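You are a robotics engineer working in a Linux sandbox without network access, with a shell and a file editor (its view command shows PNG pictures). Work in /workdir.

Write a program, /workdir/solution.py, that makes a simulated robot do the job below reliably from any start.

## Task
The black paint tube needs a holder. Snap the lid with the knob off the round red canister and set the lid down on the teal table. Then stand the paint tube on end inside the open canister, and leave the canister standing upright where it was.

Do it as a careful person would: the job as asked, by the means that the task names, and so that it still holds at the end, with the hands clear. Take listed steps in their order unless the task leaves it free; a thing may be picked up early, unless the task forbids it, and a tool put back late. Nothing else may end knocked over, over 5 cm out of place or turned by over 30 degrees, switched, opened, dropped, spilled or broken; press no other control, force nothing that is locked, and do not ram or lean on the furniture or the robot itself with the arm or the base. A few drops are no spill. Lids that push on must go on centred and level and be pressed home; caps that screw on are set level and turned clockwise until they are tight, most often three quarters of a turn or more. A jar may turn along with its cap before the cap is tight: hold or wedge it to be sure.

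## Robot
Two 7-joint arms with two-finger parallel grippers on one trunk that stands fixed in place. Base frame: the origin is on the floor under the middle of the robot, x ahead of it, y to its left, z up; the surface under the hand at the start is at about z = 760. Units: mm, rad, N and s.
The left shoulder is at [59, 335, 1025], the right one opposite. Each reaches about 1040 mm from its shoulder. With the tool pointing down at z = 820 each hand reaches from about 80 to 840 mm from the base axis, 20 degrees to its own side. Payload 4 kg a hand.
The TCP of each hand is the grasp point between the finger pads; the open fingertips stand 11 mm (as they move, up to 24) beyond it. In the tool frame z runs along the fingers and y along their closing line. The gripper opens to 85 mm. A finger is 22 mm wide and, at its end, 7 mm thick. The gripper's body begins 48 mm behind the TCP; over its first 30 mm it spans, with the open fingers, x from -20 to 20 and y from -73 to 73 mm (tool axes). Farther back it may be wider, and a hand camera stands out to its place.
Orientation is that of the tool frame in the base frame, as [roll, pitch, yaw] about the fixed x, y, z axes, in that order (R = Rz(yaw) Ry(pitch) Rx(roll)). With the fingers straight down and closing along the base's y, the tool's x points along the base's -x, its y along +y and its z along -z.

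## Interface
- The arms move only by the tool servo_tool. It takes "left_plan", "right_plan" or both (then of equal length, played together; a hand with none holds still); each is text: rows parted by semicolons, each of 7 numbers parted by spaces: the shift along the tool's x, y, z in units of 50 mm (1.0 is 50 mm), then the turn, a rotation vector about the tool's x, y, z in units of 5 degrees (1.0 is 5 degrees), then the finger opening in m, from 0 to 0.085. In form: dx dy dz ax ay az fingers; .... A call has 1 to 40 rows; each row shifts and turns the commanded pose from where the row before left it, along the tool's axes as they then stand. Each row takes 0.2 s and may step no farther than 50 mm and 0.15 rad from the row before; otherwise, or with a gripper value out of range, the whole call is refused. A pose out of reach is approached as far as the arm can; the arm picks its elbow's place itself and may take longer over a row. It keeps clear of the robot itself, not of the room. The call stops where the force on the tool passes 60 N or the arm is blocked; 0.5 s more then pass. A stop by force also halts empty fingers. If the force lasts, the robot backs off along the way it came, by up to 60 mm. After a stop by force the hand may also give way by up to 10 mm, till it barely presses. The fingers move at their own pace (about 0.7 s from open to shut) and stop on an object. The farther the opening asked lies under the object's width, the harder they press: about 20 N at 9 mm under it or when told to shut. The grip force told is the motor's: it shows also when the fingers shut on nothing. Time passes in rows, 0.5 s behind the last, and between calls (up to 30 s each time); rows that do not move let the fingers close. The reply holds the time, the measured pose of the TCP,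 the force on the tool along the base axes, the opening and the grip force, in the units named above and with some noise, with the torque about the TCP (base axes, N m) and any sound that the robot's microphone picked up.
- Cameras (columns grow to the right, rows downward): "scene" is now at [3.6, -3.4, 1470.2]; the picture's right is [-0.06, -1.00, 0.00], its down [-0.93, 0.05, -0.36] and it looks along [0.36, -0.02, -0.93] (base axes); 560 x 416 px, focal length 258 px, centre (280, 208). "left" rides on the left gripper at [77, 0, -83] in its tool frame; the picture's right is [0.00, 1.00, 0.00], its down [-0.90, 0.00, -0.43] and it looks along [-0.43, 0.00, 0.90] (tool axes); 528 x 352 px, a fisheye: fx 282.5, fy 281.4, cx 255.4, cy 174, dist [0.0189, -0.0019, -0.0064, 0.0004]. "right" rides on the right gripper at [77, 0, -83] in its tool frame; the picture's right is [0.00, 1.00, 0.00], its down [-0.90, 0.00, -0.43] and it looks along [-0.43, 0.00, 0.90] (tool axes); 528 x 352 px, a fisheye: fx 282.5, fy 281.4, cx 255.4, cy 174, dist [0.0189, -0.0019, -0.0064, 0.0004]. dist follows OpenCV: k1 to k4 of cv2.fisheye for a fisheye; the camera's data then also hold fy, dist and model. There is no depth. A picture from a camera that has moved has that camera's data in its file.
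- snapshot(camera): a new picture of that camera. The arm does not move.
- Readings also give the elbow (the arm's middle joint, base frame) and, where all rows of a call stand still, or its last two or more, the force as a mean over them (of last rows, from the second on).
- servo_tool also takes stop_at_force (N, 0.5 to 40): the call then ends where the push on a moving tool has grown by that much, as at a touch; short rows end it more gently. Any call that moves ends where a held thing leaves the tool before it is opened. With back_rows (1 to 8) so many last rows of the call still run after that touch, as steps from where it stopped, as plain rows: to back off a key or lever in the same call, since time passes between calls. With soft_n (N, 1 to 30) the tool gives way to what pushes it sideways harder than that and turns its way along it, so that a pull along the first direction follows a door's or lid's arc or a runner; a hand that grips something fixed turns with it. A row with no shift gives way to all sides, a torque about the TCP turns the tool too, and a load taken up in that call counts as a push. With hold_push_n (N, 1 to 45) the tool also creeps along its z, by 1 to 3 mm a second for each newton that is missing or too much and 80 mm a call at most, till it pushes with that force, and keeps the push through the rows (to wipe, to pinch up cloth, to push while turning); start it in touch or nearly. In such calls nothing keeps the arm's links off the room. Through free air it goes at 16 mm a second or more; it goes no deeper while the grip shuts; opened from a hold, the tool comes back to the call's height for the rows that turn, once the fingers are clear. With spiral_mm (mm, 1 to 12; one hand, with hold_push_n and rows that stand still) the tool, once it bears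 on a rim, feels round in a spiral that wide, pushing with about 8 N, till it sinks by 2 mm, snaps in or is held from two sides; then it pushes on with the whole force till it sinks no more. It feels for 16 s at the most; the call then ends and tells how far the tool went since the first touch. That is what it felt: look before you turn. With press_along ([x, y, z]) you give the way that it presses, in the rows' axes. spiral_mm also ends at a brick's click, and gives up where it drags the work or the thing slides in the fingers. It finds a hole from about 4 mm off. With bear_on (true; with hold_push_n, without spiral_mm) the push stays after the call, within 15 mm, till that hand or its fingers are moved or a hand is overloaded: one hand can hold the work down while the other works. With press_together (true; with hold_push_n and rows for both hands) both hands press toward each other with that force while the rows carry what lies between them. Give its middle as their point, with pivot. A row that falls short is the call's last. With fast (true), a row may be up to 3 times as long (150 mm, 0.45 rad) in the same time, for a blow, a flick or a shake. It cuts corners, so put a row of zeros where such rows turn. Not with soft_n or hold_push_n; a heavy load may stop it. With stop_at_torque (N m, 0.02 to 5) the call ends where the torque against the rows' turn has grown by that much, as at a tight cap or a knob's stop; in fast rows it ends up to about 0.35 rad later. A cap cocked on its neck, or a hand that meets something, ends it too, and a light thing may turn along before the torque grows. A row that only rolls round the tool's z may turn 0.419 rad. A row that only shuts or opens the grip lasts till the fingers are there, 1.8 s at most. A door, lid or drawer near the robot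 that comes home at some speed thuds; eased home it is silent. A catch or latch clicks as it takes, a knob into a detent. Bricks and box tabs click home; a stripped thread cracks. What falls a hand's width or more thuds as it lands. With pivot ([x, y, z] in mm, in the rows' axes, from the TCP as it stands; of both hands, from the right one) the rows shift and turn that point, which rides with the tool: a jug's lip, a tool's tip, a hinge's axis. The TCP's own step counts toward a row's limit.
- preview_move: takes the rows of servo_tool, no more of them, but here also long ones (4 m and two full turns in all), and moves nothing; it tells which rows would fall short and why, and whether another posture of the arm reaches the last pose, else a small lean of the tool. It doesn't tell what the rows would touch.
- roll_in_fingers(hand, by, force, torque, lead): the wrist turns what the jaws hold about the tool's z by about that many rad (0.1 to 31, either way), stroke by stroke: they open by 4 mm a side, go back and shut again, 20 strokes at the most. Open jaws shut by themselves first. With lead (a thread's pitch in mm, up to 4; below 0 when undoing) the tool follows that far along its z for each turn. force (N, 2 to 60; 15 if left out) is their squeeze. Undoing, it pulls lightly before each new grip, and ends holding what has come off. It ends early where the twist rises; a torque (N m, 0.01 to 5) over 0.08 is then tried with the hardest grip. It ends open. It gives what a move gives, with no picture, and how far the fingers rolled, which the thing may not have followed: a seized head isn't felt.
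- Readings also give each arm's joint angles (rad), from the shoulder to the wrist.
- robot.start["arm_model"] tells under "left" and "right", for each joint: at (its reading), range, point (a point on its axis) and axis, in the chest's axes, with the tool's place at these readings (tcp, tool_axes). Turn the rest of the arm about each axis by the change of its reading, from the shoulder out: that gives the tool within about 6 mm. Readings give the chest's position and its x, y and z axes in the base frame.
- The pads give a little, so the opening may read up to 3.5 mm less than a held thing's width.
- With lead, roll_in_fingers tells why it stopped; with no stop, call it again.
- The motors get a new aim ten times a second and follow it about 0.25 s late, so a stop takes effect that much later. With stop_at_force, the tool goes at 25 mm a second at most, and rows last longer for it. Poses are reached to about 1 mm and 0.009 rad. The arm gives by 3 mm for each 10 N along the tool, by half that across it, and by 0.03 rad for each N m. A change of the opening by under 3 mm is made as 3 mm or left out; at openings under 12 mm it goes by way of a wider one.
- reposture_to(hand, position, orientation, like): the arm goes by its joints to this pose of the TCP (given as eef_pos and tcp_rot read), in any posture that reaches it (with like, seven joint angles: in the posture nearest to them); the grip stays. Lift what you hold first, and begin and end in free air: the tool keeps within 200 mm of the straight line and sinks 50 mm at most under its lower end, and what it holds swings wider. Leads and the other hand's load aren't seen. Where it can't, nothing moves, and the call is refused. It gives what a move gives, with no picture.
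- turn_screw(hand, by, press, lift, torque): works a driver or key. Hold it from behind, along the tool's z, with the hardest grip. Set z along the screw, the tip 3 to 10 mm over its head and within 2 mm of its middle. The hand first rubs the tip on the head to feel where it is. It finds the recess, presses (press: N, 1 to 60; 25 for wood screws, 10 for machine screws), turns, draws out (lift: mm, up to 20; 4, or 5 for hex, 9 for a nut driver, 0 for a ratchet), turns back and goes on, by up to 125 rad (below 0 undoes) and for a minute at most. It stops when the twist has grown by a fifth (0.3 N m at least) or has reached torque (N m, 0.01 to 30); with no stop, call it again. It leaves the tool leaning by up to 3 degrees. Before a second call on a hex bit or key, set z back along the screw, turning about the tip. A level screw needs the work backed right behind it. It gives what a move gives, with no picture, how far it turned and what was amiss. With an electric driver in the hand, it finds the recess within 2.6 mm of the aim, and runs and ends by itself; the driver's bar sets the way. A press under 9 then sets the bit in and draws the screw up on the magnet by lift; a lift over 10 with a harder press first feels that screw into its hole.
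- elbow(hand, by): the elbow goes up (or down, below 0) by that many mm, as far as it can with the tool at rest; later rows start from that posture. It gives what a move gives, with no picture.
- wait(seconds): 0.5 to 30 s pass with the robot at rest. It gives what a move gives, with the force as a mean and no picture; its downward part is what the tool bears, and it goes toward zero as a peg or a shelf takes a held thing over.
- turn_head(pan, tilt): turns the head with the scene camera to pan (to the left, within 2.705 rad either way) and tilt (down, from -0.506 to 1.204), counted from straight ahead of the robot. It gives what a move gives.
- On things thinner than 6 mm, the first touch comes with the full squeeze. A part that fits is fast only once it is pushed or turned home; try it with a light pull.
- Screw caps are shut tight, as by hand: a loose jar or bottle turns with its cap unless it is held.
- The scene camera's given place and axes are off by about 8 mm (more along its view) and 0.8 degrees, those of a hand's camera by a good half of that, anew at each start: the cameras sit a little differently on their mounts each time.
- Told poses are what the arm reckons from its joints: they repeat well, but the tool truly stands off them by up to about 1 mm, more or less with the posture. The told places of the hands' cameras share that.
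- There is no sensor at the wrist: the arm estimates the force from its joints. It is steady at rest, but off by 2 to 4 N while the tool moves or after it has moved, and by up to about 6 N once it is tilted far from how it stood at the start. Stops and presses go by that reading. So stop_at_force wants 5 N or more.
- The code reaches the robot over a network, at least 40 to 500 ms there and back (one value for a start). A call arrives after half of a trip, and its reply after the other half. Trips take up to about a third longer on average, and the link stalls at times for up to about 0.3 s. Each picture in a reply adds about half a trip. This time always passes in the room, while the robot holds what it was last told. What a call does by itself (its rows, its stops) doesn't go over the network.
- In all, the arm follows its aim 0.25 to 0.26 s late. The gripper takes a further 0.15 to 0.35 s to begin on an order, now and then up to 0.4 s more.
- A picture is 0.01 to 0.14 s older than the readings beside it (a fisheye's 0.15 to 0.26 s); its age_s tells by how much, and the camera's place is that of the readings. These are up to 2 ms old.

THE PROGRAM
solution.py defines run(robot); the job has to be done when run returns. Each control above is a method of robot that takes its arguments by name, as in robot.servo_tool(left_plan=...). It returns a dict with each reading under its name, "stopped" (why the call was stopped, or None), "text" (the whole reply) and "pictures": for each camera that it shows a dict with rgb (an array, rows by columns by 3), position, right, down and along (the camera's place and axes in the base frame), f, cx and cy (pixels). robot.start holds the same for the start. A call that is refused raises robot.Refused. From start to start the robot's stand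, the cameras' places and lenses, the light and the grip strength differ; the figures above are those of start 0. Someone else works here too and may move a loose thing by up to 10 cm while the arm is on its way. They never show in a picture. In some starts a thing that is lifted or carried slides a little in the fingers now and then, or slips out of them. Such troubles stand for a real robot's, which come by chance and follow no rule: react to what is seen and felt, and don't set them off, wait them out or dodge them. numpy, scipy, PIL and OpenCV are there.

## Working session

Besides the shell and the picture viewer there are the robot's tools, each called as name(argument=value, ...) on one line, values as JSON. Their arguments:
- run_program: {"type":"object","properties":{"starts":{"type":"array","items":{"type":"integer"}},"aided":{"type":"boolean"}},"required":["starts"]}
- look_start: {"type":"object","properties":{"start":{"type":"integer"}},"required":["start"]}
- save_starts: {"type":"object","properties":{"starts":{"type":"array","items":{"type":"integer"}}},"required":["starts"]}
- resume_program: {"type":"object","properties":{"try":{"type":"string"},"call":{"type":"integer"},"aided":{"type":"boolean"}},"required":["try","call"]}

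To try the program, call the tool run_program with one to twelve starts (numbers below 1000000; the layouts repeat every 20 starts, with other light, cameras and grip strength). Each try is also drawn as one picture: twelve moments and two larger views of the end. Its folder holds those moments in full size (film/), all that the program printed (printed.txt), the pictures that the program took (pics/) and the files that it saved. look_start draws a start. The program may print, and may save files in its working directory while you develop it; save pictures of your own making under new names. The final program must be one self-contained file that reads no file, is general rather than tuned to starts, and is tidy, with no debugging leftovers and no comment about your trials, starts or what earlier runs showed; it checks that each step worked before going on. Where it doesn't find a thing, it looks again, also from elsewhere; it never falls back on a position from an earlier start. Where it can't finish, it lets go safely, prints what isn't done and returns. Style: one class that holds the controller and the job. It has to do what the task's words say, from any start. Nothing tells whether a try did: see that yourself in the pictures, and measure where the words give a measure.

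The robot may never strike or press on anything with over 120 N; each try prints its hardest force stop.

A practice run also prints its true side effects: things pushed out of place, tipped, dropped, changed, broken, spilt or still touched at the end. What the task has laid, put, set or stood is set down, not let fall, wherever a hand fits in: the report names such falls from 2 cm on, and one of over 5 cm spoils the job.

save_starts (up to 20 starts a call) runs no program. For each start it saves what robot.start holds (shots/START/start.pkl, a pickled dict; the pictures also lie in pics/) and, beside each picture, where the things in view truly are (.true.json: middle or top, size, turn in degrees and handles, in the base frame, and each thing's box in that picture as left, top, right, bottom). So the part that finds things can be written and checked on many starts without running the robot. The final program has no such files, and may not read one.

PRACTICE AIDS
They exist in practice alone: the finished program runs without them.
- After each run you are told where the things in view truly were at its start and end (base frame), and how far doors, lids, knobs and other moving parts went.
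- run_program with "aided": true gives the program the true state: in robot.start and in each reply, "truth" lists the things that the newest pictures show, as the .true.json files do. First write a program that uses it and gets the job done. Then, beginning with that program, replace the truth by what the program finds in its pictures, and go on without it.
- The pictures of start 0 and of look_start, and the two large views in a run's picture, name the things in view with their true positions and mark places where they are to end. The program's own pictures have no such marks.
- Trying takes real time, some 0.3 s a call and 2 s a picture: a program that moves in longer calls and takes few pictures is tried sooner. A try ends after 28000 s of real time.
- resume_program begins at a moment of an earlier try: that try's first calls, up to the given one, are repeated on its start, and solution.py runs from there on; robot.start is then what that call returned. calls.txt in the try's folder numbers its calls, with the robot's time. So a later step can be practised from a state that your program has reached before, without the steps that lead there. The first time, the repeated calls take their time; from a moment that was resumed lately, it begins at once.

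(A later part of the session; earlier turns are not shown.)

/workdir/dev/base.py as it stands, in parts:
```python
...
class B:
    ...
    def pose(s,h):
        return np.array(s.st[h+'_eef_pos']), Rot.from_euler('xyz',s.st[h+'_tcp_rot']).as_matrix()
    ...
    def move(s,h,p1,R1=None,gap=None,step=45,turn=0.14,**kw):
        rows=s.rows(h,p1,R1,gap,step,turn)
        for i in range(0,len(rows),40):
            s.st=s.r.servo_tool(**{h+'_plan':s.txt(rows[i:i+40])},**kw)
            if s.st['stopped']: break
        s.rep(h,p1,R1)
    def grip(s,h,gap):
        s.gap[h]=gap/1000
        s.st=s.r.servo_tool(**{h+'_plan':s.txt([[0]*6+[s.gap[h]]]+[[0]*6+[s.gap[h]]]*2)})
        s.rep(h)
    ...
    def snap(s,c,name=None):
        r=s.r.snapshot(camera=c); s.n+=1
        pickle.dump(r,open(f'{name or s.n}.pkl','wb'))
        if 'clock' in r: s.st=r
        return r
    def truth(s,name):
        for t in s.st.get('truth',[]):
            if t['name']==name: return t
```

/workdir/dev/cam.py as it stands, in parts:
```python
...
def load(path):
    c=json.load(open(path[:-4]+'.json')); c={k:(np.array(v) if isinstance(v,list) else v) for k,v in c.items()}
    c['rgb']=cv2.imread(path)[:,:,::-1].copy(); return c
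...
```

run_program(starts=[1,2,3,4,5,6], aided=true)

```text
start 1: the program ran to its end; ended at 52 s after 43 calls; force stops 0; side effects: none; picture: runs/007_start1/film.png
truly, at the start (base frame, mm): canister middle [420.0, 110.0, 800.0], turned 90.0 degrees; paint tube middle [379.0, -140.0, 775.0], turned 160.0 degrees; lid middle [420.0, 110.0, 848.0], turned 90.0 degrees; stapler arm middle [419.0, 331.0, 801.0], turned to -0.0 degrees (shut 0.0, open 9.0); box lid middle [620.0, 350.0, 857.0], turned 102.0 degrees; stapler middle [420.0, 330.0, 776.0], turned 110.0 degrees; craft kit in cellophane middle [585.0, -81.0, 765.0], turned 66.0 degrees; gift box middle [620.0, 350.0, 808.0], turned 102.0 degrees; craft kit in cellophane middle [604.0, -208.0, 768.0], turned 68.0 degrees
truly, at the end (base frame, mm): canister middle [420.0, 110.0, 800.0], turned 90.0 degrees; paint tube middle [420.0, 105.0, 833.0], turned -93.0 degrees; oval tin top [420.0, 110.0, 764.0], turned 90.0 degrees; stapler arm middle [419.0, 331.0, 801.0], turned to -0.0 degrees (shut 0.0, open 9.0); lid middle [570.0, 159.0, 782.0], turned 90.0 degrees; stapler middle [420.0, 330.0, 776.0], turned 110.0 degrees; box lid middle [620.0, 350.0, 857.0], turned 102.0 degrees; gift box middle [620.0, 350.0, 808.0], turned 102.0 degrees; paper gift bag middle [512.0, -514.0, 874.0]; paper gift bag middle [608.0, -506.0, 874.0]; paper gift bag middle [687.0, -508.0, 874.0]; craft kit in cellophane middle [604.0, -208.0, 768.0], turned 68.0 degrees; craft kit in cellophane middle [585.0, -81.0, 765.0], turned 66.0 degrees; paper gift bag middle [534.0, -647.0, 874.0]; paper gift bag middle [757.0, -502.0, 874.0]; paper gift bag middle [608.0, -639.0, 874.0]
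truly, parts that move: stapler arm turns from 0 (shut) to 9 (open) degrees: -0 at the start, -0 to -0 on the way, -0 at the end
] 
      lid [569. 160. 801.   0.  90.]
t=17.8 left [570.  159.5 811.8] gap 20.4 32.8 q [-0.1   0.94 -0.79  1.46  0.73  1.04  2.28] elb [ 395.  371. 1276.] ['stopped in row 8 (left hand): the force on the tool changed by as much as was asked; the commanded pose now li']
t=19.5 left [570.  159.5 811.8] gap 39.4 0.0 q [-0.1   0.94 -0.79  1.46  0.73  1.04  2.28] elb [ 396.  371. 1276.] 
t=21.2 left [570.4 160.2 950.6] gap 39.4 0.1 q [-0.12  0.78 -0.89  1.29  0.59  1.34  2.4 ] elb [ 349.  373. 1328.] 
      lid [570. 159. 782.   0.  90.]
t=24.1 left [ 368.6 -129.8  936.7] gap 59.5 0.2 q [ 0.58  0.81 -0.82  1.24  0.57  1.32  1.76] elb [ 315.  171. 1319.] 
t=26.4 left [ 348.4 -128.   868. ] gap 59.5 0.1 q [ 0.76  0.68 -0.65  1.79  1.13  0.83  1.42] elb [ 254.  153. 1354.] 
t=27.9 left [ 348.2 -129.2  827.8] gap 59.5 0.0 q [ 0.8   0.75 -0.59  1.82  1.22  0.77  1.31] elb [ 262.  130. 1335.] 
t=30.7 left [ 348.  -128.6  786.6] gap 59.5 0.1 q [ 0.85  0.82 -0.52  1.85  1.35  0.7   1.18] elb [ 266.  105. 1315.] 
t=33.1 left [ 348.  -128.5  786.6] gap 35.7 32.8 q [ 0.85  0.82 -0.52  1.85  1.35  0.7   1.17] elb [ 266.  105. 1315.] 
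t=34.7 left [ 349.2 -129.1  817.9] gap 35.7 32.4 q [ 0.82  0.76 -0.57  1.83  1.25  0.74  1.28] elb [ 262.  124. 1331.] 
      paint tube [ 381. -141.  806.    1.  160.]
t=36.9 left [407.4 -68.6 966.5] gap 35.7 32.4 q [ 0.46  0.5  -0.79  1.74  0.88  0.89  1.83] elb [ 240.  250. 1397.] 
      paint tube [439. -80. 954.   3. 160.]
t=41.5 left [419.8  61.  977. ] gap 35.7 32.5 q [-0.81  1.03 -1.3   2.1  -0.36  0.4   1.76] elb [ 298.  597. 1246.] 
      paint tube [419.  48. 943.  93.  89.]
t=43.2 left [419.5 121.4 966.1] gap 35.7 32.6 q [-0.96  1.06 -1.27  2.09 -0.29  0.55  1.79] elb [ 260.  634. 1237.] 
      paint tube [419. 108. 932.  93.  91.]
t=44.8 left [420.6 120.5 886.2] gap 35.7 32.6 q [-0.91  1.23 -1.15  2.1  -0.2   0.43  1.89] elb [ 297.  646. 1170.] 
      paint tube [420. 108. 852.  93.  85.]
t=48.3 left [420.4 121.2 868.1] gap 35.7 33.1 q [-0.9   1.27 -1.12  2.1  -0.17  0.41  1.9 ] elb [ 303.  649. 1154.] ['stopped in row 12 (left hand): the force on the tool changed by as much as was asked; the commanded pose now l']
      paint tube [420. 108. 834.  93.  85.]
t=50.5 left [420.4 121.3 868.1] gap 60.5 0.0 q [-0.9   1.27 -1.12  2.1  -0.17  0.41  1.9 ] elb [ 303.  649. 1153.] 
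t=51.7 left [420.5 194.6 901.7] gap 60.5 0.0 q [-1.09  1.19 -1.15  2.05 -0.15  0.65  1.9 ] elb [ 233.  678. 1186.] 
      paint tube [420. 105. 833.  90. -93.]

start 2: the program ran to its end; ended at 54 s after 43 calls; force stops 0; side effects: none; picture: runs/007_start2/film.png
truly, at the start (base frame, mm): canister middle [370.0, 110.0, 800.0], turned 90.0 degrees; paint tube middle [329.0, -140.0, 775.0], turned 160.0 degrees; lid middle [370.0, 110.0, 848.0], turned 90.0 degrees; stapler arm middle [370.0, 331.0, 801.0], turned to -0.0 degrees (shut 0.0, open 9.0); box lid middle [570.0, 350.0, 857.0], turned 102.0 degrees; stapler middle [370.0, 330.0, 776.0], turned 110.0 degrees; craft kit in cellophane middle [535.0, -81.0, 765.0], turned 66.0 degrees; gift box middle [570.0, 350.0, 808.0], turned 102.0 degrees; craft kit in cellophane middle [554.0, -208.0, 768.0], turned 68.0 degrees
truly, at the end (base frame, mm): canister middle [370.0, 110.0, 800.0], turned 90.0 degrees; paint tube middle [368.0, 111.0, 833.0], turned -103.0 degrees; oval tin top [370.0, 110.0, 764.0], turned 90.0 degrees; stapler arm middle [370.0, 331.0, 801.0], turned to -0.0 degrees (shut 0.0, open 9.0); lid middle [520.0, 160.0, 782.0], turned 90.0 degrees; stapler middle [370.0, 330.0, 776.0], turned 110.0 degrees; box lid middle [570.0, 350.0, 857.0], turned 102.0 degrees; gift box middle [570.0, 350.0, 808.0], turned 102.0 degrees; paper gift bag middle [461.0, -514.0, 874.0]; paper gift bag middle [558.0, -507.0, 874.0]; paper gift bag middle [637.0, -509.0, 874.0]; craft kit in cellophane middle [554.0, -208.0, 768.0], turned 68.0 degrees; paper gift bag middle [707.0, -502.0, 874.0]; paper gift bag middle [484.0, -648.0, 874.0]; craft kit in cellophane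 middle [535.0, -81.0, 765.0], turned 66.0 degrees; paper gift bag middle [558.0, -640.0, 874.0]
truly, parts that move: stapler arm turns from 0 (shut) to 9 (open) degrees: -0 at the start, -0 to -0 on the way, -0 at the end
90. 1350.] 
      lid [519. 160. 801.   0.  90.]
t=18.1 left [520.4 159.6 811.8] gap 20.3 32.8 q [ 0.18  0.72 -0.27  1.66  0.25  0.79  2.58] elb [ 333.  285. 1342.] ['stopped in row 9 (left hand): the force on the tool changed by as much as was asked; the commanded pose now li']
t=19.8 left [520.4 159.6 811.8] gap 39.8 0.0 q [ 0.18  0.72 -0.27  1.66  0.25  0.79  2.58] elb [ 333.  285. 1342.] 
t=21.5 left [520.  159.8 950.4] gap 39.8 0.2 q [ 0.13  0.54 -0.34  1.49  0.19  1.15  2.63] elb [ 273.  307. 1387.] 
      lid [520. 160. 782.   0.  90.]
t=25.1 left [ 318.8 -126.7  936. ] gap 59.7 0.2 q [ 0.85  0.63 -0.35  1.37  0.22  1.18  1.92] elb [ 227.  148. 1365.] 
t=27.8 left [ 297.9 -129.9  866.9] gap 59.7 0.0 q [ 1.24  0.56 -0.08  1.85  0.75  0.6   1.58] elb [ 137.  121. 1382.] 
t=29.1 left [ 297.8 -128.7  828.5] gap 59.7 0.0 q [ 1.28  0.63 -0.02  1.89  0.83  0.5   1.48] elb [ 135.   94. 1365.] 
t=32.6 left [ 298.  -129.6  787.4] gap 60.1 0.0 q [1.34 0.72 0.06 1.92 0.92 0.39 1.36] elb [ 129.   62. 1342.] 
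t=34.9 left [ 298.  -129.5  787.4] gap 35.5 32.9 q [1.34 0.72 0.06 1.92 0.92 0.39 1.36] elb [ 129.   62. 1342.] 
t=36.2 left [ 298.1 -128.9  817.7] gap 35.5 33.1 q [ 1.29  0.65 -0.01  1.9   0.86  0.48  1.44] elb [ 136.   87. 1360.] 
      paint tube [ 329. -140.  806.    1.  161.]
t=38.5 left [358.1 -68.4 967.4] gap 35.5 33.4 q [ 0.96  0.34 -0.2   1.84  0.57  0.74  1.97] elb [ 143.  221. 1423.] 
      paint tube [390. -79. 956.   1. 161.]
t=43.0 left [370.7  61.1 975.8] gap 35.5 32.8 q [-0.37  0.53 -0.43  2.27 -1.3   0.98  2.67] elb [ 254.  411. 1389.] 
      paint tube [370.  49. 944.  89. -36.]
t=44.5 left [369.5 121.4 966. ] gap 35.5 32.4 q [-0.5   0.55 -0.36  2.26 -1.14  1.07  2.7 ] elb [ 248.  439. 1385.] 
      paint tube [369. 109. 934.  89. -44.]
t=46.1 left [369.8 120.3 886.9] gap 35.5 32.8 q [-0.48  0.8  -0.34  2.29 -1.23  0.93  2.97] elb [ 323.  474. 1320.] 
      paint tube [370. 108. 854.  89. -43.]
t=49.8 left [370.2 121.8 866.4] gap 35.5 32.8 q [-0.48  0.86 -0.34  2.28 -1.24  0.9   3.01] elb [ 340.  481. 1300.] ['stopped in row 13 (left hand): the force on the tool changed by as much as was asked; the commanded pose now l']
      paint tube [370. 110. 834.  89. -44.]
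t=52.3 left [370.2 121.8 866.4] gap 60.5 0.0 q [-0.48  0.86 -0.34  2.28 -1.24  0.9   3.02] elb [ 340.  482. 1300.] 
t=53.5 left [369.6 194.7 899.8] gap 60.5 0.1 q [-0.62  0.75 -0.25  2.21 -0.99  1.08  2.85] elb [ 288.  501. 1334.] 
      paint tube [ 368.  111.  833.   90. -103.]

start 3: the program ran to its end; ended at 45 s after 43 calls; force stops 0; side effects: none; picture: runs/007_start3/film.png
truly, at the start (base frame, mm): canister middle [320.0, 110.0, 800.0], turned 90.0 degrees; paint tube middle [279.0, -140.0, 775.0], turned 160.0 degrees; lid middle [320.0, 110.0, 848.0], turned 90.0 degrees; box lid middle [520.0, 350.0, 857.0], turned 102.0 degrees; stapler arm middle [319.0, 331.0, 801.0], turned to -0.0 degrees (shut 0.0, open 9.0); craft kit in cellophane middle [485.0, -81.0, 765.0], turned 66.0 degrees; gift box middle [520.0, 350.0, 808.0], turned 102.0 degrees; craft kit in cellophane middle [504.0, -208.0, 768.0], turned 68.0 degrees; stapler middle [320.0, 330.0, 776.0], turned 110.0 degrees; craft kit in cellophane middle [641.0, -127.0, 771.0], turned 66.0 degrees; craft kit in cellophane middle [627.0, -270.0, 773.0], turned 75.0 degrees; paper gift bag middle [508.0, -506.0, 874.0]
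truly, at the end (base frame, mm): canister middle [320.0, 110.0, 800.0], turned 90.0 degrees; paint tube middle [315.0, 89.0, 835.0], turned -105.0 degrees; oval tin top [320.0, 110.0, 764.0], turned 90.0 degrees; stapler arm middle [319.0, 331.0, 801.0], turned to -0.0 degrees (shut 0.0, open 9.0); lid middle [469.0, 160.0, 782.0], turned 90.0 degrees; stapler middle [320.0, 330.0, 776.0], turned 110.0 degrees; box lid middle [520.0, 350.0, 857.0], turned 102.0 degrees; gift box middle [520.0, 350.0, 808.0], turned 102.0 degrees; paper gift bag middle [508.0, -506.0, 874.0]; paper gift bag middle [412.0, -514.0, 874.0]; paper gift bag middle [587.0, -508.0, 874.0]; paper gift bag middle [657.0, -502.0, 874.0]; craft kit in cellophane middle [504.0, -208.0, 768.0], turned 68.0 degrees; paper gift bag middle [730.0, -483.0, 874.0]; craft kit in cellophane middle [627.0, -270.0, 773.0], turned 75.0 degrees; paper gift bag middle [508.0, -639.0, 874.0]
truly, parts that move: stapler arm turns from 0 (shut) to 9 (open) degrees: -0 at the start, -0 to -0 on the way, -0 at the end
    lid [469. 161. 801.   3.  90.]
t=14.8 left [470.2 159.7 812.9] gap 20.4 28.5 q [ 0.07  0.69 -0.47  1.82  0.43  0.74  2.36] elb [ 324.  316. 1352.] ['stopped in row 9 (left hand): the force on the tool changed by as much as was asked; the commanded pose now li']
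t=16.6 left [470.  160.  813.4] gap 40.0 0.0 q [ 0.07  0.68 -0.47  1.82  0.43  0.74  2.36] elb [ 324.  316. 1353.] 
t=18.0 left [470.1 160.1 950.3] gap 40.0 0.0 q [-0.02  0.48 -0.6   1.64  0.3   1.11  2.48] elb [ 253.  340. 1399.] 
      lid [469. 160. 782.   0.  90.]
t=20.5 left [ 269.  -129.8  936.6] gap 59.9 0.1 q [ 0.8   0.63 -0.58  1.44  0.36  1.18  1.7 ] elb [ 236.  158. 1366.] 
t=22.3 left [ 249.2 -128.6  867.3] gap 59.9 0.1 q [ 1.16  0.57 -0.36  1.89  0.95  0.73  1.3 ] elb [ 155.  126. 1380.] 
t=23.4 left [ 247.7 -128.7  826.6] gap 59.9 0.0 q [ 1.2   0.65 -0.3   1.92  1.05  0.66  1.18] elb [ 156.   97. 1362.] 
t=25.8 left [ 247.5 -128.3  787. ] gap 59.9 0.0 q [ 1.24  0.72 -0.24  1.94  1.16  0.58  1.06] elb [ 155.   69. 1341.] 
t=27.8 left [ 247.7 -129.1  787.6] gap 35.5 28.9 q [ 1.26  0.72 -0.22  1.94  1.14  0.57  1.07] elb [ 150.   69. 1343.] 
t=29.0 left [ 248.2 -129.1  817.7] gap 35.5 29.1 q [ 1.23  0.66 -0.27  1.93  1.06  0.63  1.17] elb [ 152.   90. 1358.] 
      paint tube [ 280. -140.  806.    1.  160.]
t=30.5 left [307.6 -67.9 966.8] gap 35.5 29.3 q [ 0.86  0.33 -0.47  1.89  0.71  0.82  1.73] elb [ 150.  234. 1425.] 
      paint tube [340. -79. 953.   2. 161.]
t=34.8 left [321.4  61.3 975.8] gap 35.1 28.9 q [-0.65  0.58 -0.8   2.41 -1.32  0.76  2.73] elb [ 237.  473. 1379.] 
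      paint tube [322.  49. 941.  96.  80.]
t=36.0 left [319.6 121.  966.4] gap 35.1 28.5 q [-0.8   0.59 -0.7   2.4  -1.1   0.87  2.7 ] elb [ 217.  501. 1376.] 
      paint tube [320. 108. 932.  96.  77.]
t=37.9 left [320.8 122.8 887.1] gap 35.1 28.8 q [-0.75  0.89 -0.65  2.43 -1.21  0.64  3.03] elb [ 294.  556. 1291.] 
      paint tube [321. 110. 853.  95.  84.]
t=41.2 left [319.9 121.5 868.6] gap 35.1 28.7 q [-0.9   1.11 -0.89  2.42 -1.04  0.36  2.87] elb [ 288.  627. 1216.] ['stopped in row 12 (left hand): the force on the tool changed by as much as was asked; the commanded pose now l']
      paint tube [320. 109. 834.  95.  78.]
t=43.7 left [318.9 121.  868.6] gap 60.3 0.0 q [-0.9   1.11 -0.9   2.42 -1.04  0.36  2.87] elb [ 288.  628. 1215.] 
t=45.0 left [318.6 193.6 902. ] gap 60.3 0.1 q [-1.03  0.87 -0.73  2.35 -0.75  0.74  2.66] elb [ 217.  607. 1300.] 
      paint tube [ 315.   89.  835.   78. -105.]

start 4: the program ran to its end; ended at 43 s after 43 calls; force stops 0; side effects: none; picture: runs/007_start4/film.png
truly, at the start (base frame, mm): canister middle [370.0, 60.0, 800.0], turned 90.0 degrees; paint tube middle [329.0, -190.0, 775.0], turned 160.0 degrees; lid middle [370.0, 60.0, 848.0], turned 90.0 degrees; box lid middle [570.0, 300.0, 857.0], turned 102.0 degrees; stapler arm middle [370.0, 281.0, 801.0], turned to -0.0 degrees (shut 0.0, open 9.0); stapler middle [370.0, 280.0, 776.0], turned 110.0 degrees; gift box middle [570.0, 300.0, 808.0], turned 102.0 degrees; craft kit in cellophane middle [535.0, -131.0, 765.0], turned 66.0 degrees; craft kit in cellophane middle [554.0, -258.0, 768.0], turned 68.0 degrees; disc sander plug middle [432.0, 550.0, 845.0], turned 90.0 degrees; paper gift bag middle [461.0, -564.0, 874.0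]
truly, at the end (base frame, mm): canister middle [370.0, 61.0, 800.0], turned 90.0 degrees; paint tube middle [372.0, 55.0, 833.0], turned -100.0 degrees; oval tin top [370.0, 61.0, 764.0], turned 90.0 degrees; stapler arm middle [370.0, 281.0, 801.0], turned to -0.0 degrees (shut 0.0, open 9.0); lid middle [518.0, 110.0, 782.0], turned 90.0 degrees; stapler middle [370.0, 280.0, 776.0], turned 110.0 degrees; box lid middle [570.0, 300.0, 857.0], turned 102.0 degrees; gift box middle [570.0, 300.0, 808.0], turned 102.0 degrees; paper gift bag middle [558.0, -557.0, 874.0]; paper gift bag middle [461.0, -564.0, 874.0]; craft kit in cellophane middle [554.0, -258.0, 768.0], turned 68.0 degrees; paper gift bag middle [637.0, -559.0, 874.0]; craft kit in cellophane middle [535.0, -131.0, 765.0], turned 66.0 degrees; paper gift bag middle [707.0, -552.0, 874.0]; craft kit in cellophane middle [677.0, -320.0, 773.0], turned 75.0 degrees; craft kit in cellophane middle [691.0, -177.0, 771.0], turned 66.0 degrees
truly, parts that move: stapler arm turns from 0 (shut) to 9 (open) degrees: -0 at the start, -0 to -0 on the way, -0 at the end
[519. 110. 800.   0.  90.]
t=16.3 left [520.4 109.4 812.3] gap 20.5 35.2 q [ 0.17  0.79 -0.46  1.57  0.43  0.88  2.35] elb [ 355.  284. 1322.] ['stopped in row 9 (left hand): the force on the tool changed by as much as was asked; the commanded pose now li']
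t=18.1 left [519.4 110.  812.3] gap 39.6 0.0 q [ 0.17  0.79 -0.46  1.58  0.43  0.88  2.35] elb [ 354.  285. 1322.] 
t=19.4 left [520.1 110.  949.8] gap 39.6 0.0 q [ 0.13  0.62 -0.55  1.4   0.33  1.22  2.43] elb [ 301.  306. 1369.] 
      lid [518. 110. 782.   0.  90.]
t=21.8 left [ 319.1 -178.9  938.5] gap 59.8 0.0 q [ 0.85  0.76 -0.52  1.17  0.36  1.29  1.8 ] elb [ 255.  117. 1331.] 
t=23.4 left [ 297.7 -179.   868. ] gap 59.8 0.0 q [ 1.11  0.66 -0.33  1.68  0.86  0.77  1.52] elb [ 179.  101. 1357.] 
t=24.2 left [ 298.7 -179.6  827.2] gap 59.8 0.0 q [ 1.16  0.73 -0.26  1.72  0.95  0.68  1.4 ] elb [ 177.   77. 1340.] 
t=26.5 left [ 297.4 -178.3  786.9] gap 59.8 0.0 q [ 1.19  0.8  -0.22  1.74  1.01  0.61  1.32] elb [ 178.   54. 1320.] 
t=28.4 left [ 297.4 -177.9  787.4] gap 35.6 35.2 q [ 1.19  0.8  -0.22  1.74  1.01  0.61  1.32] elb [ 178.   54. 1320.] 
t=29.6 left [ 298.2 -179.1  816.8] gap 35.6 35.0 q [ 1.15  0.75 -0.27  1.72  0.95  0.68  1.4 ] elb [ 181.   72. 1334.] 
      paint tube [ 330. -191.  805.    2.  159.]
t=31.1 left [ 358.  -118.2  966.9] gap 35.3 34.7 q [ 0.87  0.45 -0.42  1.69  0.7   0.85  1.84] elb [ 182.  196. 1404.] 
      paint tube [ 391. -131.  952.    5.  159.]
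t=35.1 left [370.2  11.8 976.8] gap 35.3 34.7 q [-0.68  0.91 -1.23  2.25 -1.07  0.29  2.37] elb [ 311.  544. 1287.] 
      paint tube [371.  -3. 941.  92.  98.]
t=36.2 left [369.8  70.8 966.7] gap 35.3 35.1 q [-0.82  0.86 -1.13  2.27 -0.95  0.47  2.37] elb [ 269.  568. 1303.] 
      paint tube [371.  56. 931.  92. 100.]
t=37.5 left [369.1  71.4 886.2] gap 35.3 34.4 q [-0.77  1.15 -1.07  2.29 -0.91  0.26  2.55] elb [ 327.  603. 1201.] 
      paint tube [370.  57. 851.  92. 100.]
t=40.4 left [370.7  71.7 869.1] gap 35.3 34.6 q [-0.77  1.21 -1.05  2.28 -0.89  0.22  2.58] elb [ 335.  610. 1177.] ['stopped in row 11 (left hand): the force on the tool changed by as much as was asked; the commanded pose now l']
      paint tube [371.  57. 834.  92. 111.]
t=42.3 left [370.6  71.7 869.1] gap 60.1 0.0 q [-0.78  1.23 -1.07  2.29 -0.89  0.2   2.58] elb [ 334.  613. 1172.] 
t=43.2 left [369.8 144.7 903.6] gap 60.1 0.1 q [-0.94  1.   -0.95  2.25 -0.7   0.55  2.42] elb [ 259.  619. 1256.] 
      paint tube [ 372.   55.  833.   90. -100.]

start 5: the program ran to its end; ended at 43 s after 43 calls; force stops 0; side effects: none; picture: runs/007_start5/film.png
truly, at the start (base frame, mm): canister middle [420.0, 110.0, 800.0], turned 90.0 degrees; paint tube middle [379.0, -140.0, 775.0], turned 160.0 degrees; oval tin top [420.0, 110.0, 764.0], turned 90.0 degrees; stapler arm middle [419.0, 331.0, 801.0], turned to -0.0 degrees (shut 0.0, open 9.0); box lid middle [620.0, 350.0, 857.0], turned 102.0 degrees; lid middle [420.0, 110.0, 848.0], turned 90.0 degrees; craft kit in cellophane middle [585.0, -81.0, 765.0], turned 66.0 degrees; craft kit in cellophane middle [604.0, -208.0, 768.0], turned 68.0 degrees; stapler middle [420.0, 330.0, 776.0], turned 110.0 degrees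; gift box middle [620.0, 350.0, 808.0], turned 102.0 degrees; craft kit in cellophane middle [741.0, -127.0, 771.0], turned 66.0 degrees; disc sander plug middle [482.0, 600.0, 845.0], turned 90.0 degrees; craft kit in cellophane middle [727.0, -270.0, 773.0], turned 75.0 degrees; paper gift bag middle [512.0, -514.0, 874.0]; paper gift bag middle [608.0, -506.0, 874.0]; paper gift bag middle [687.0, -508.0, 874.0]
truly, at the end (base frame, mm): canister middle [420.0, 110.0, 800.0], turned 90.0 degrees; paint tube middle [379.0, -140.0, 775.0], turned 160.0 degrees; oval tin top [420.0, 110.0, 764.0], turned 90.0 degrees; stapler arm middle [419.0, 331.0, 801.0], turned to -0.0 degrees (shut 0.0, open 9.0); lid middle [570.0, 160.0, 782.0], turned 90.0 degrees; stapler middle [420.0, 330.0, 776.0], turned 110.0 degrees; box lid middle [620.0, 350.0, 857.0], turned 102.0 degrees; gift box middle [620.0, 350.0, 808.0], turned 102.0 degrees; paper gift bag middle [512.0, -514.0, 874.0]; paper gift bag middle [608.0, -506.0, 874.0]; paper gift bag middle [687.0, -508.0, 874.0]; craft kit in cellophane middle [604.0, -208.0, 768.0], turned 68.0 degrees; craft kit in cellophane middle [585.0, -81.0, 765.0], turned 66.0 degrees; paper gift bag middle [534.0, -647.0, 874.0]; paper gift bag middle [757.0, -502.0, 874.0]; paper gift bag middle [608.0, -639.0, 874.0]
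truly, parts that move: stapler arm turns from 0 (shut) to 9 (open) degrees: -0 at the start, -0 to -0 on the way, -0 at the end
as was asked; the commanded pose now li']
t=17.9 left [570.5 160.6 812. ] gap 39.9 0.0 q [ 2.86 -1.1   1.99  1.51  1.04  1.23  2.1 ] elb [ 422.  419. 1220.] 
t=19.6 left [569.3 159.9 950.7] gap 39.9 0.0 q [ 2.85 -0.93  1.86  1.34  0.88  1.49  2.22] elb [ 383.  412. 1282.] 
      lid [570. 160. 782.   0.  90.]
t=21.7 left [485.2  38.7 944.4] gap 60.1 0.0 q [ 3.06 -1.07  1.59  1.44  1.07  1.62  1.77] elb [ 425.  347. 1234.] ['left hand out of reach, approached as far as the arm can: row 4 (row 4: joint 1 at its end (1 is at the should']
t=22.9 left [483.7  37.3 943.5] gap 60.1 0.1 q [ 3.06 -1.06  1.59  1.45  1.07  1.61  1.76] elb [ 425.  347. 1235.] ['left hand out of reach, approached as far as the arm can: row 1 (row 1: joint 1 at its end (1 is at the should']
t=24.0 left [482.9  35.2 942.4] gap 60.1 0.1 q [ 3.06 -1.06  1.59  1.46  1.08  1.6   1.75] elb [ 424.  346. 1235.] ['left hand out of reach, approached as far as the arm can: row 1 (row 1: joint 1 at its end (1 is at the should']
t=25.1 left [482.   33.5 940.4] gap 60.1 0.1 q [ 3.06 -1.06  1.59  1.48  1.09  1.59  1.74] elb [ 424.  346. 1235.] ['left hand out of reach, approached as far as the arm can: row 1 (row 1: joint 1 at its end (1 is at the should']
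t=27.4 left [482.1  33.4 939.9] gap 0.0 23.7 q [ 3.06 -1.06  1.59  1.48  1.09  1.59  1.75] elb [ 425.  346. 1235.] 
t=28.3 left [481.6  31.3 938.9] gap 0.0 24.8 q [ 3.06 -1.06  1.59  1.49  1.09  1.58  1.74] elb [ 424.  346. 1235.] ['left hand out of reach, approached as far as the arm can: row 1 (row 1: joint 1 at its end (1 is at the should']
t=29.4 left [480.4  29.9 939.8] gap 0.0 24.3 q [ 3.06 -1.06  1.58  1.5   1.1   1.56  1.72] elb [ 423.  348. 1237.] ['left hand out of reach, approached as far as the arm can: row 1 (row 1: joint 1 at its end (1 is at the should']
t=33.1 left [420.3  62.  976. ] gap 0.0 24.0 q [ 2.25 -1.36  1.5   2.15  0.72  0.48  0.72] elb [ 326.  642. 1119.] 
t=34.4 left [419.6 120.8 966.9] gap 0.0 23.9 q [ 2.1  -1.47  1.45  2.14  0.7   0.65  0.81] elb [ 282.  684. 1075.] 
t=35.7 left [420.1 120.9 885.2] gap 0.0 23.9 q [ 2.11 -1.59  1.63  2.15  0.84  0.59  0.89] elb [ 286.  685. 1021.] 
t=39.4 left [419.9 121.9 857.9] gap 0.0 23.6 q [ 2.1  -1.64  1.69  2.16  0.89  0.57  0.92] elb [ 284.  686. 1002.] 
t=41.7 left [420.  121.9 858. ] gap 60.1 0.0 q [ 2.1  -1.64  1.69  2.16  0.89  0.57  0.92] elb [ 284.  686. 1003.] 
t=42.8 left [419.8 194.6 892.2] gap 60.1 0.1 q [ 1.94 -1.65  1.55  2.1   0.74  0.82  1.03] elb [220. 718. 997.]

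start 6: the program ran to its end; ended at 46 s after 43 calls; force stops 0; side effects: none; picture: runs/007_start6/film.png
truly, at the start (base frame, mm): canister middle [370.0, 110.0, 800.0], turned 90.0 degrees; paint tube middle [329.0, -140.0, 775.0], turned 160.0 degrees; oval tin top [370.0, 110.0, 764.0], turned 90.0 degrees; box lid middle [570.0, 350.0, 857.0], turned 102.0 degrees; gift box middle [570.0, 350.0, 808.0], turned 102.0 degrees; craft kit in cellophane middle [554.0, -208.0, 768.0], turned 68.0 degrees; craft kit in cellophane middle [535.0, -81.0, 765.0], turned 66.0 degrees; stapler arm middle [370.0, 331.0, 801.0], turned to -0.0 degrees (shut 0.0, open 9.0); stapler middle [370.0, 330.0, 776.0], turned 110.0 degrees; disc sander plug middle [432.0, 600.0, 845.0], turned 90.0 degrees; craft kit in cellophane middle [691.0, -127.0, 771.0], turned 66.0 degrees; craft kit in cellophane middle [677.0, -270.0, 773.0], turned 75.0 degrees; lid middle [370.0, 110.0, 848.0], turned 90.0 degrees; disc sander cord middle [593.0, 572.0, 768.0]; paper gift bag middle [558.0, -507.0, 874.0]; paper gift bag middle [461.0, -514.0, 874.0]
truly, at the end (base frame, mm): canister middle [370.0, 109.0, 800.0], turned 90.0 degrees; paint tube middle [329.0, -140.0, 775.0], turned 160.0 degrees; oval tin top [370.0, 109.0, 764.0], turned 90.0 degrees; stapler arm middle [370.0, 331.0, 801.0], turned to -0.0 degrees (shut 0.0, open 9.0); lid middle [521.0, 160.0, 782.0], turned 90.0 degrees; stapler middle [370.0, 330.0, 776.0], turned 110.0 degrees; box lid middle [570.0, 350.0, 857.0], turned 102.0 degrees; gift box middle [570.0, 350.0, 808.0], turned 102.0 degrees; paper gift bag middle [461.0, -514.0, 874.0]; paper gift bag middle [558.0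, -507.0, 874.0]; paper gift bag middle [637.0, -509.0, 874.0]; craft kit in cellophane middle [554.0, -208.0, 768.0], turned 68.0 degrees; paper gift bag middle [707.0, -502.0, 874.0]; craft kit in cellophane middle [535.0, -81.0, 765.0], turned 66.0 degrees; paper gift bag middle [484.0, -648.0, 874.0]; paper gift bag middle [558.0, -640.0, 874.0]
truly, parts that move: stapler arm turns from 0 (shut) to 9 (open) degrees: -0 at the start, -0 to -0 on the way, -0 at the end
 1.21 -2.66] elb [ 260.   27. 1238.] 
t=18.9 left [519.6 160.2 950.3] gap 40.0 0.1 q [ 1.06  0.84  1.37  1.52 -0.82  1.46 -2.8 ] elb [ 226.   59. 1301.] 
      lid [521. 160. 782.   0.  90.]
t=21.5 left [362.7 -63.3 940.3] gap 59.9 0.1 q [ 1.56  1.35  2.05  1.52 -1.35  2.05 -3.06] elb [  81.  -82. 1111.] ['left hand out of reach, approached as far as the arm can: row 7 (row 7: joint 6, 7 at its end (1 is at the sho']
t=23.3 left [ 308.8 -116.8  879.3] gap 59.9 0.1 q [ 1.93  1.56  2.09  1.85 -1.5   1.72 -2.93] elb [ -75.  -69. 1025.] ["left hand out of reach, approached as far as the arm can: row 4 (row 4: the arm would meet the robot's body; s"]
t=25.6 left [ 301.7 -125.8  842.7] gap 59.9 0.0 q [ 1.83  1.88  2.39  1.89 -1.77  2.02 -2.98] elb [-25. -61. 893.] ["left hand out of reach, approached as far as the arm can: row 2 (row 2: the arm would meet the robot's body; s"]
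t=26.8 left [ 301.2 -126.5  833.4] gap 59.9 0.0 q [ 1.82  1.92  2.41  1.9  -1.81  2.04 -3.  ] elb [-21. -56. 877.] ["left hand out of reach, approached as far as the arm can: row 1 (row 1: the arm would meet the robot's body; s"]
t=29.3 left [ 301.1 -126.6  833.7] gap 0.0 22.0 q [ 1.82  1.92  2.41  1.9  -1.81  2.04 -3.  ] elb [-21. -56. 878.] 
t=30.2 left [ 301.1 -126.6  833.7] gap 0.0 22.3 q [ 1.82  1.92  2.41  1.9  -1.81  2.04 -3.  ] elb [-21. -56. 878.] ["left hand out of reach, approached as far as the arm can: row 1 (row 1: the arm would meet the robot's body; s"]
t=31.9 left [358.6 -68.9 968.3] gap 0.0 22.3 q [ 1.84  1.38  2.19  1.86 -1.38  1.7  -2.68] elb [ -36.  -73. 1101.] 
t=34.5 left [363.1  -8.8 971.1] gap 0.0 22.4 q [ 1.44  1.15  1.98  1.96 -1.42  2.05 -3.06] elb [ 124.  -51. 1193.] ['left hand out of reach, approached as far as the arm can: row 8 (row 8: joint 6, 7 at its end (1 is at the sho']
t=35.6 left [362.9  -1.  970.4] gap 0.0 22.1 q [ 1.41  1.12  1.95  1.98 -1.41  2.05 -3.05] elb [ 135.  -44. 1203.] ['left hand out of reach, approached as far as the arm can: row 1 (row 1: joint 6, 7 at its end (1 is at the sho']
t=38.2 left [369.9 121.  887.7] gap 0.0 22.1 q [ 0.48  1.06  1.07  2.32 -1.39  2.01 -3.06] elb [ 392.  165. 1224.] 
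t=42.1 left [369.6 121.5 857.3] gap 0.0 22.1 q [ 0.34  1.02  0.8   2.3  -1.42  1.78 -3.03] elb [ 403.  218. 1242.] 
t=44.2 left [369.6 121.6 857.3] gap 59.9 0.0 q [ 0.34  1.02  0.8   2.31 -1.42  1.78 -3.02] elb [ 403.  218. 1241.] 
t=45.2 left [369.9 194.6 891.8] gap 59.9 0.1 q [ 0.18  0.95  0.9   2.24 -1.2   1.83 -3.03] elb [ 401.  276. 1266.]
```

save_starts(starts=[20,21,22,23,24,25,26,27,28,29,30,31,32,33,34,35,36,37,38,39])

```text
shots/20: start.pkl, pics/000_scene.true.json, pics/000_right.true.json, pics/000_left.true.json
shots/21: start.pkl, pics/000_scene.true.json, pics/000_right.true.json, pics/000_left.true.json
shots/22: start.pkl, pics/000_scene.true.json, pics/000_right.true.json, pics/000_left.true.json
shots/23: start.pkl, pics/000_scene.true.json, pics/000_right.true.json, pics/000_left.true.json
shots/24: start.pkl, pics/000_scene.true.json, pics/000_right.true.json, pics/000_left.true.json
shots/25: start.pkl, pics/000_scene.true.json, pics/000_right.true.json, pics/000_left.true.json
shots/26: start.pkl, pics/000_scene.true.json, pics/000_right.true.json, pics/000_left.true.json
shots/27: start.pkl, pics/000_scene.true.json, pics/000_right.true.json, pics/000_left.true.json
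shots/28: start.pkl, pics/000_scene.true.json, pics/000_right.true.json, pics/000_left.true.json
shots/29: start.pkl, pics/000_scene.true.json, pics/000_right.true.json, pics/000_left.true.json
shots/30: start.pkl, pics/000_scene.true.json, pics/000_right.true.json, pics/000_left.true.json
shots/31: start.pkl, pics/000_scene.true.json, pics/000_right.true.json, pics/000_left.true.json
shots/32: start.pkl, pics/000_scene.true.json, pics/000_right.true.json, pics/000_left.true.json
shots/33: start.pkl, pics/000_scene.true.json, pics/000_right.true.json, pics/000_left.true.json
shots/34: start.pkl, pics/000_scene.true.json, pics/000_right.true.json, pics/000_left.true.json
shots/35: start.pkl, pics/000_scene.true.json, pics/000_right.true.json, pics/000_left.true.json
shots/36: start.pkl, pics/000_scene.true.json, pics/000_right.true.json, pics/000_left.true.json
shots/37: start.pkl, pics/000_scene.true.json, pics/000_right.true.json, pics/000_left.true.json
shots/38: start.pkl, pics/000_scene.true.json, pics/000_right.true.json, pics/000_left.true.json
shots/39: start.pkl, pics/000_scene.true.json, pics/000_right.true.json, pics/000_left.true.json
```

```bash
cd /workdir; python3 -c "
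import pickle,numpy as np
np.set_printoptions(precision=2,suppress=True,linewidth=200)
for s in list(range(20))+[20,25,26]:
    d=pickle.load(open(f'shots/{s}/start.pkl','rb'))
    print(s,*[f\"{np.array(d[h+'_joint angles'])} {np.round(d[h+'_elbow'])} {np.round(d[h+'_tcp_rot'],1)[2]}\" for h in('left','right')])
"; grep -A14 -m1 'gap 35.5' runs/007_start3/printed.txt | cut -c1-100 | head -3; grep -h ' lid ' runs/007_start3/printed.txt
```

```text
0 [-0.25  0.41 -1.05  1.4   0.35  1.53  2.37] [ 214.  378. 1414.] -3.1 [-0.57  0.57 -1.23  1.54  0.55  1.41  2.45] [ 243. -460. 1381.] 3.1
1 [-0.5   0.33 -1.16  1.55  0.31  1.46  2.47] [ 171.  402. 1424.] -3.1 [ 0.27  0.38 -0.43  1.26  0.15  1.53  2.46] [ 210. -295. 1416.] 3.1
2 [ 0.04  0.09 -0.25  1.54  0.02  1.51  2.85] [  96.  334. 1444.] -3.1 [ 0.36  0.37 -0.31  1.2   0.11  1.59  2.5 ] [ 204. -282. 1417.] -3.1
3 [-0.16  0.13 -0.52  1.53  0.07  1.5   2.77] [ 110.  344. 1442.] 3.1 [ 0.09  0.33 -0.57  1.31  0.17  1.55  2.5 ] [ 193. -324. 1424.] 3.1
4 [-0.08  0.19 -0.53  1.51  0.1   1.46  2.69] [ 136.  342. 1438.] 3.1 [-0.26  0.26 -0.83  1.45  0.19  1.52  2.58] [ 157. -363. 1433.] 3.1
5 [ 2.31 -0.72  1.5   1.62  0.72  1.57  2.31] [ 252.  524. 1345.] -3.1 [-0.08  0.55 -0.73  1.34  0.36  1.39  2.5 ] [ 274. -354. 1387.] -3.1
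6 [ 0.36  0.39  0.66  1.45 -0.24  1.39 -2.84] [ 215.  278. 1413.] 3.1 [-0.18  0.53 -0.81  1.36  0.38  1.42  2.52] [ 262. -374. 1391.] 3.1
7 [ 0.6   0.39  1.01  1.39 -0.33  1.54 -2.76] [ 202.  243. 1411.] -3.1 [-0.03  0.3  -0.68  1.32  0.19  1.58  2.52] [ 182. -341. 1427.] 3.1
8 [ 0.11  0.28 -0.48  1.35  0.13  1.53  2.57] [ 175.  324. 1429.] -3.1 [-0.46  0.56 -1.17  1.41  0.52  1.5   2.45] [ 252. -436. 1384.] 3.1
9 [-0.25  0.4  -0.68  1.46  0.25  1.36  2.7 ] [ 213.  376. 1414.] 3.1 [ 0.02  0.36 -0.66  1.48  0.23  1.37  2.45] [ 206. -334. 1419.] 3.1
10 [-0.12  0.33 -0.46  1.41  0.15  1.43  2.81] [ 193.  352. 1423.] 3.1 [ 0.01  0.34 -0.65  1.45  0.2   1.42  2.48] [ 196. -336. 1423.] -3.1
11 [-0.16  0.3  -0.43  1.52  0.13  1.34  2.87] [ 180.  356. 1427.] 3.1 [ 0.11  0.35 -0.56  1.4   0.18  1.45  2.48] [ 200. -321. 1422.] -3.1
12 [ 0.45  0.52  0.91  1.35 -0.41  1.46 -2.7 ] [ 255.  245. 1388.] -3.1 [ 0.13  0.39 -0.56  1.44  0.21  1.38  2.44] [ 215. -316. 1416.] 3.1
13 [-0.44  0.41 -0.93  1.43  0.34  1.46  2.65] [ 206.  408. 1412.] -3.1 [ 0.29  0.35 -0.36  1.23  0.12  1.58  2.51] [ 199. -294. 1420.] 3.1
14 [-0.12  0.25 -0.32  1.43  0.08  1.48  2.95] [ 159.  348. 1433.] -3.1 [ 0.12  0.31 -0.52  1.28  0.15  1.58  2.52] [ 187. -321. 1426.] -3.1
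15 [ 2.22 -0.69  1.65  1.62  0.69  1.48  2.53] [ 228.  532. 1354.] 3.1 [ 0.15  0.4  -0.56  1.44  0.21  1.36  2.42] [ 221. -312. 1413.] -3.1
16 [-0.77  0.68 -1.65  1.44  0.68  1.72  2.37] [ 238.  518. 1357.] 3.1 [ 0.07  0.58 -0.62  1.24  0.33  1.42  2.48] [ 287. -321. 1379.] -3.1
17 [ 0.71  0.49  1.13  1.52 -0.45  1.41 -2.69] [ 219.  204. 1394.] 3.1 [-0.15  0.55 -0.83  1.34  0.4   1.42  2.48] [ 273. -370. 1386.] 3.1
18 [-0.64  0.73 -1.33  1.36  0.7   1.58  2.53] [ 274.  503. 1343.] 3.1 [ 0.1   0.33 -0.57  1.29  0.18  1.57  2.5 ] [ 193. -323. 1424.] -3.1
19 [-0.69  0.47 -1.52  1.55  0.47  1.56  2.32] [ 194.  456. 1403.] -3.1 [ 0.2   0.35 -0.45  1.34  0.15  1.49  2.5 ] [ 199. -308. 1421.] -3.1
20 [-0.28  0.48 -0.83  1.44  0.35  1.38  2.57] [ 240.  389. 1400.] -3.1 [-0.28  0.32 -0.92  1.53  0.25  1.42  2.49] [ 180. -372. 1426.] -3.1
25 [ 0.47  0.48  0.92  1.36 -0.38  1.48 -2.71] [ 241.  247. 1395.] -3.1 [-0.14  0.32 -0.78  1.51  0.23  1.41  2.49] [ 187. -355. 1425.] -3.1
26 [-0.72  0.7  -1.27  1.44  0.67  1.49  2.6 ] [ 254.  514. 1350.] -3.1 [ 0.09  0.38 -0.62  1.41  0.22  1.42  2.43] [ 213. -324. 1417.] 3.1
t=27.8 left [ 247.7 -129.1  787.6] gap 35.5 28.9 q [ 1.26  0.72 -0.22  1.94  1.14  0.57  1.07] elb [
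t=29.0 left [ 248.2 -129.1  817.7] gap 35.5 29.1 q [ 1.23  0.66 -0.27  1.93  1.06  0.63  1.17] elb [
      paint tube [ 280. -140.  806.    1.  160.]
      lid [320. 110. 848.   0.  90.]
      lid [319. 111. 880.   0.  90.]
      lid [471. 161. 881.   3.  90.]
      lid [469. 161. 801.   3.  90.]
      lid [469. 160. 782.   0.  90.]
```

```bash
cd /workdir; tail -6 runs/007_start3/calls.txt; cat > dev/e6.py <<'EOF'
def run(robot):
    b=B(robot); b.gap['left']=0
    def show():
        b.snap('left'); t=b.truth('paint tube'); print(t['centre'],t['tilt'],t['yaw'],t['foot_top_z'])
    show()
    b.grip('left',60)
    for i in range(4): show()
    p,R=b.pose('left')
    b.move('left',p-R[:,2]*80,R)
    for i in range(3): show()
    robot.wait(seconds=3); show()
EOF
cat dev/base.py dev/e6.py > solution.py
```

```text
38 38.0 s snapshot
39 41.2 s servo_tool
40 41.3 s snapshot
41 43.7 s servo_tool
42 45.0 s servo_tool
43 45.1 s snapshot
```

resume_program(try="007_start3", call=40, aided=true)

```text
start 3: the program ran to its end; ended at 50 s after 12 calls; force stops 0; side effects: none; picture: runs/009_start3/film.png
truly, at the start (base frame, mm): canister middle [320.0, 110.0, 800.0], turned 90.0 degrees; paint tube middle [279.0, -140.0, 775.0], turned 160.0 degrees; lid middle [320.0, 110.0, 848.0], turned 90.0 degrees; box lid middle [520.0, 350.0, 857.0], turned 102.0 degrees; stapler arm middle [319.0, 331.0, 801.0], turned to -0.0 degrees (shut 0.0, open 9.0); craft kit in cellophane middle [485.0, -81.0, 765.0], turned 66.0 degrees; gift box middle [520.0, 350.0, 808.0], turned 102.0 degrees; craft kit in cellophane middle [504.0, -208.0, 768.0], turned 68.0 degrees; stapler middle [320.0, 330.0, 776.0], turned 110.0 degrees; craft kit in cellophane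 middle [641.0, -127.0, 771.0], turned 66.0 degrees; craft kit in cellophane middle [627.0, -270.0, 773.0], turned 75.0 degrees; paper gift bag middle [508.0, -506.0, 874.0]
truly, at the end (base frame, mm): canister middle [320.0, 110.0, 800.0], turned 90.0 degrees; paint tube middle [315.0, 89.0, 835.0], turned -105.0 degrees; oval tin top [320.0, 110.0, 764.0], turned 90.0 degrees; stapler arm middle [319.0, 331.0, 801.0], turned to -0.0 degrees (shut 0.0, open 9.0); lid middle [469.0, 160.0, 782.0], turned 90.0 degrees; stapler middle [320.0, 330.0, 776.0], turned 110.0 degrees; box lid middle [520.0, 350.0, 857.0], turned 102.0 degrees; gift box middle [520.0, 350.0, 808.0], turned 102.0 degrees; paper gift bag middle [508.0, -506.0, 874.0]; paper gift bag middle [412.0, -514.0, 874.0]; paper gift bag middle [587.0, -508.0, 874.0]; paper gift bag middle [657.0, -502.0, 874.0]; craft kit in cellophane middle [504.0, -208.0, 768.0], turned 68.0 degrees; paper gift bag middle [730.0, -483.0, 874.0]; craft kit in cellophane middle [627.0, -270.0, 773.0], turned 75.0 degrees; paper gift bag middle [508.0, -639.0, 874.0]
truly, parts that move: stapler arm turns from 0 (shut) to 9 (open) degrees: -0 at the start, -0 to -0 on the way, -0 at the end
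[320.0, 109.0, 834.0] 95 78.0 [764.0, 905.0]
t=44.1 left [318.8 121.1 868.9]  F [-0.7, -2.8, 2.2] M [0.43, -0.18, 0.13] gap 60.3 0.1 q [-0.897, 1.114, -0.895, 2.424, -1.042, 0.358, 2.873] stop None []
[315.0, 89.0, 835.0] 78 -105.0 [763.0, 907.0]
[315.0, 89.0, 835.0] 78 -105.0 [763.0, 907.0]
[315.0, 89.0, 835.0] 78 -105.0 [763.0, 907.0]
[315.0, 89.0, 835.0] 78 -105.0 [763.0, 907.0]
t=46.0 left [319.  194.6 901.8] err [ 0.17  1.01 -0.94] rot [ 0.   -0.    0.06] F [-0.4, -1.4, 2.1] M [0.26, -0.1, -0.1] gap 60.3 0.1 q [-1.035, 0.871, -0.731, 2.344, -0.75, 0.749, 2.662] stop None []
[315.0, 89.0, 835.0] 78 -105.0 [763.0, 907.0]
[315.0, 89.0, 835.0] 78 -105.0 [763.0, 907.0]
[315.0, 89.0, 835.0] 78 -105.0 [763.0, 907.0]
[315.0, 89.0, 835.0] 78 -105.0 [763.0, 907.0]
```

```bash
cd /workdir; cat > dev/e6.py <<'EOF'
def run(robot):
    b=B(robot); b.gap['left']=0; b.rep=lambda *a:None
    def show(tag):
        b.snap('left'); t=b.truth('paint tube'); print(tag,t['centre'],t['tilt'],t['yaw'],t['foot_top_z'],b.st['left_force'],b.pose('left')[0]); return t
    show('0')
    p0,R0=b.pose('left')
    R0=Rot.from_rotvec([np.radians(5),0,0]).as_matrix()@R0
    b.move('left',p0,R0); show('upright')
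    first=True
    for ax,a in [(0,0),(0,3),(0,-3),(1,3),(1,-3),(0,5),(0,-5),(1,5),(1,-5),(0,7),(0,-7),(1,7),(0,9),(0,-9)]:
        w=np.zeros(3); w[ax]=np.radians(a)
        R=Rot.from_rotvec(w).as_matrix()@R0
        b.move('left',p0-[0,0,12],R); show(f'{ax} {a} held')
        b.move('left',p0-[0,0,26],R,step=1.5,stop_at_force=5); 
        p,_=b.pose('left')
        b.move('left',p+[0,0,0.5],R); show('   down')
        b.grip('left',39); show('   39')
        b.grip('left',55); t=show('   55')
        if abs(t['tilt']-90)>2: break
        g=np.array(t['centre'])+[0,0,28]-R0[:,2]*12.5
        b.move('left',g,R0); b.grip('left',0); b.move('left',p0,R0)
EOF
cat dev/base.py dev/e6.py > solution.py
```

```text
(no output)
```

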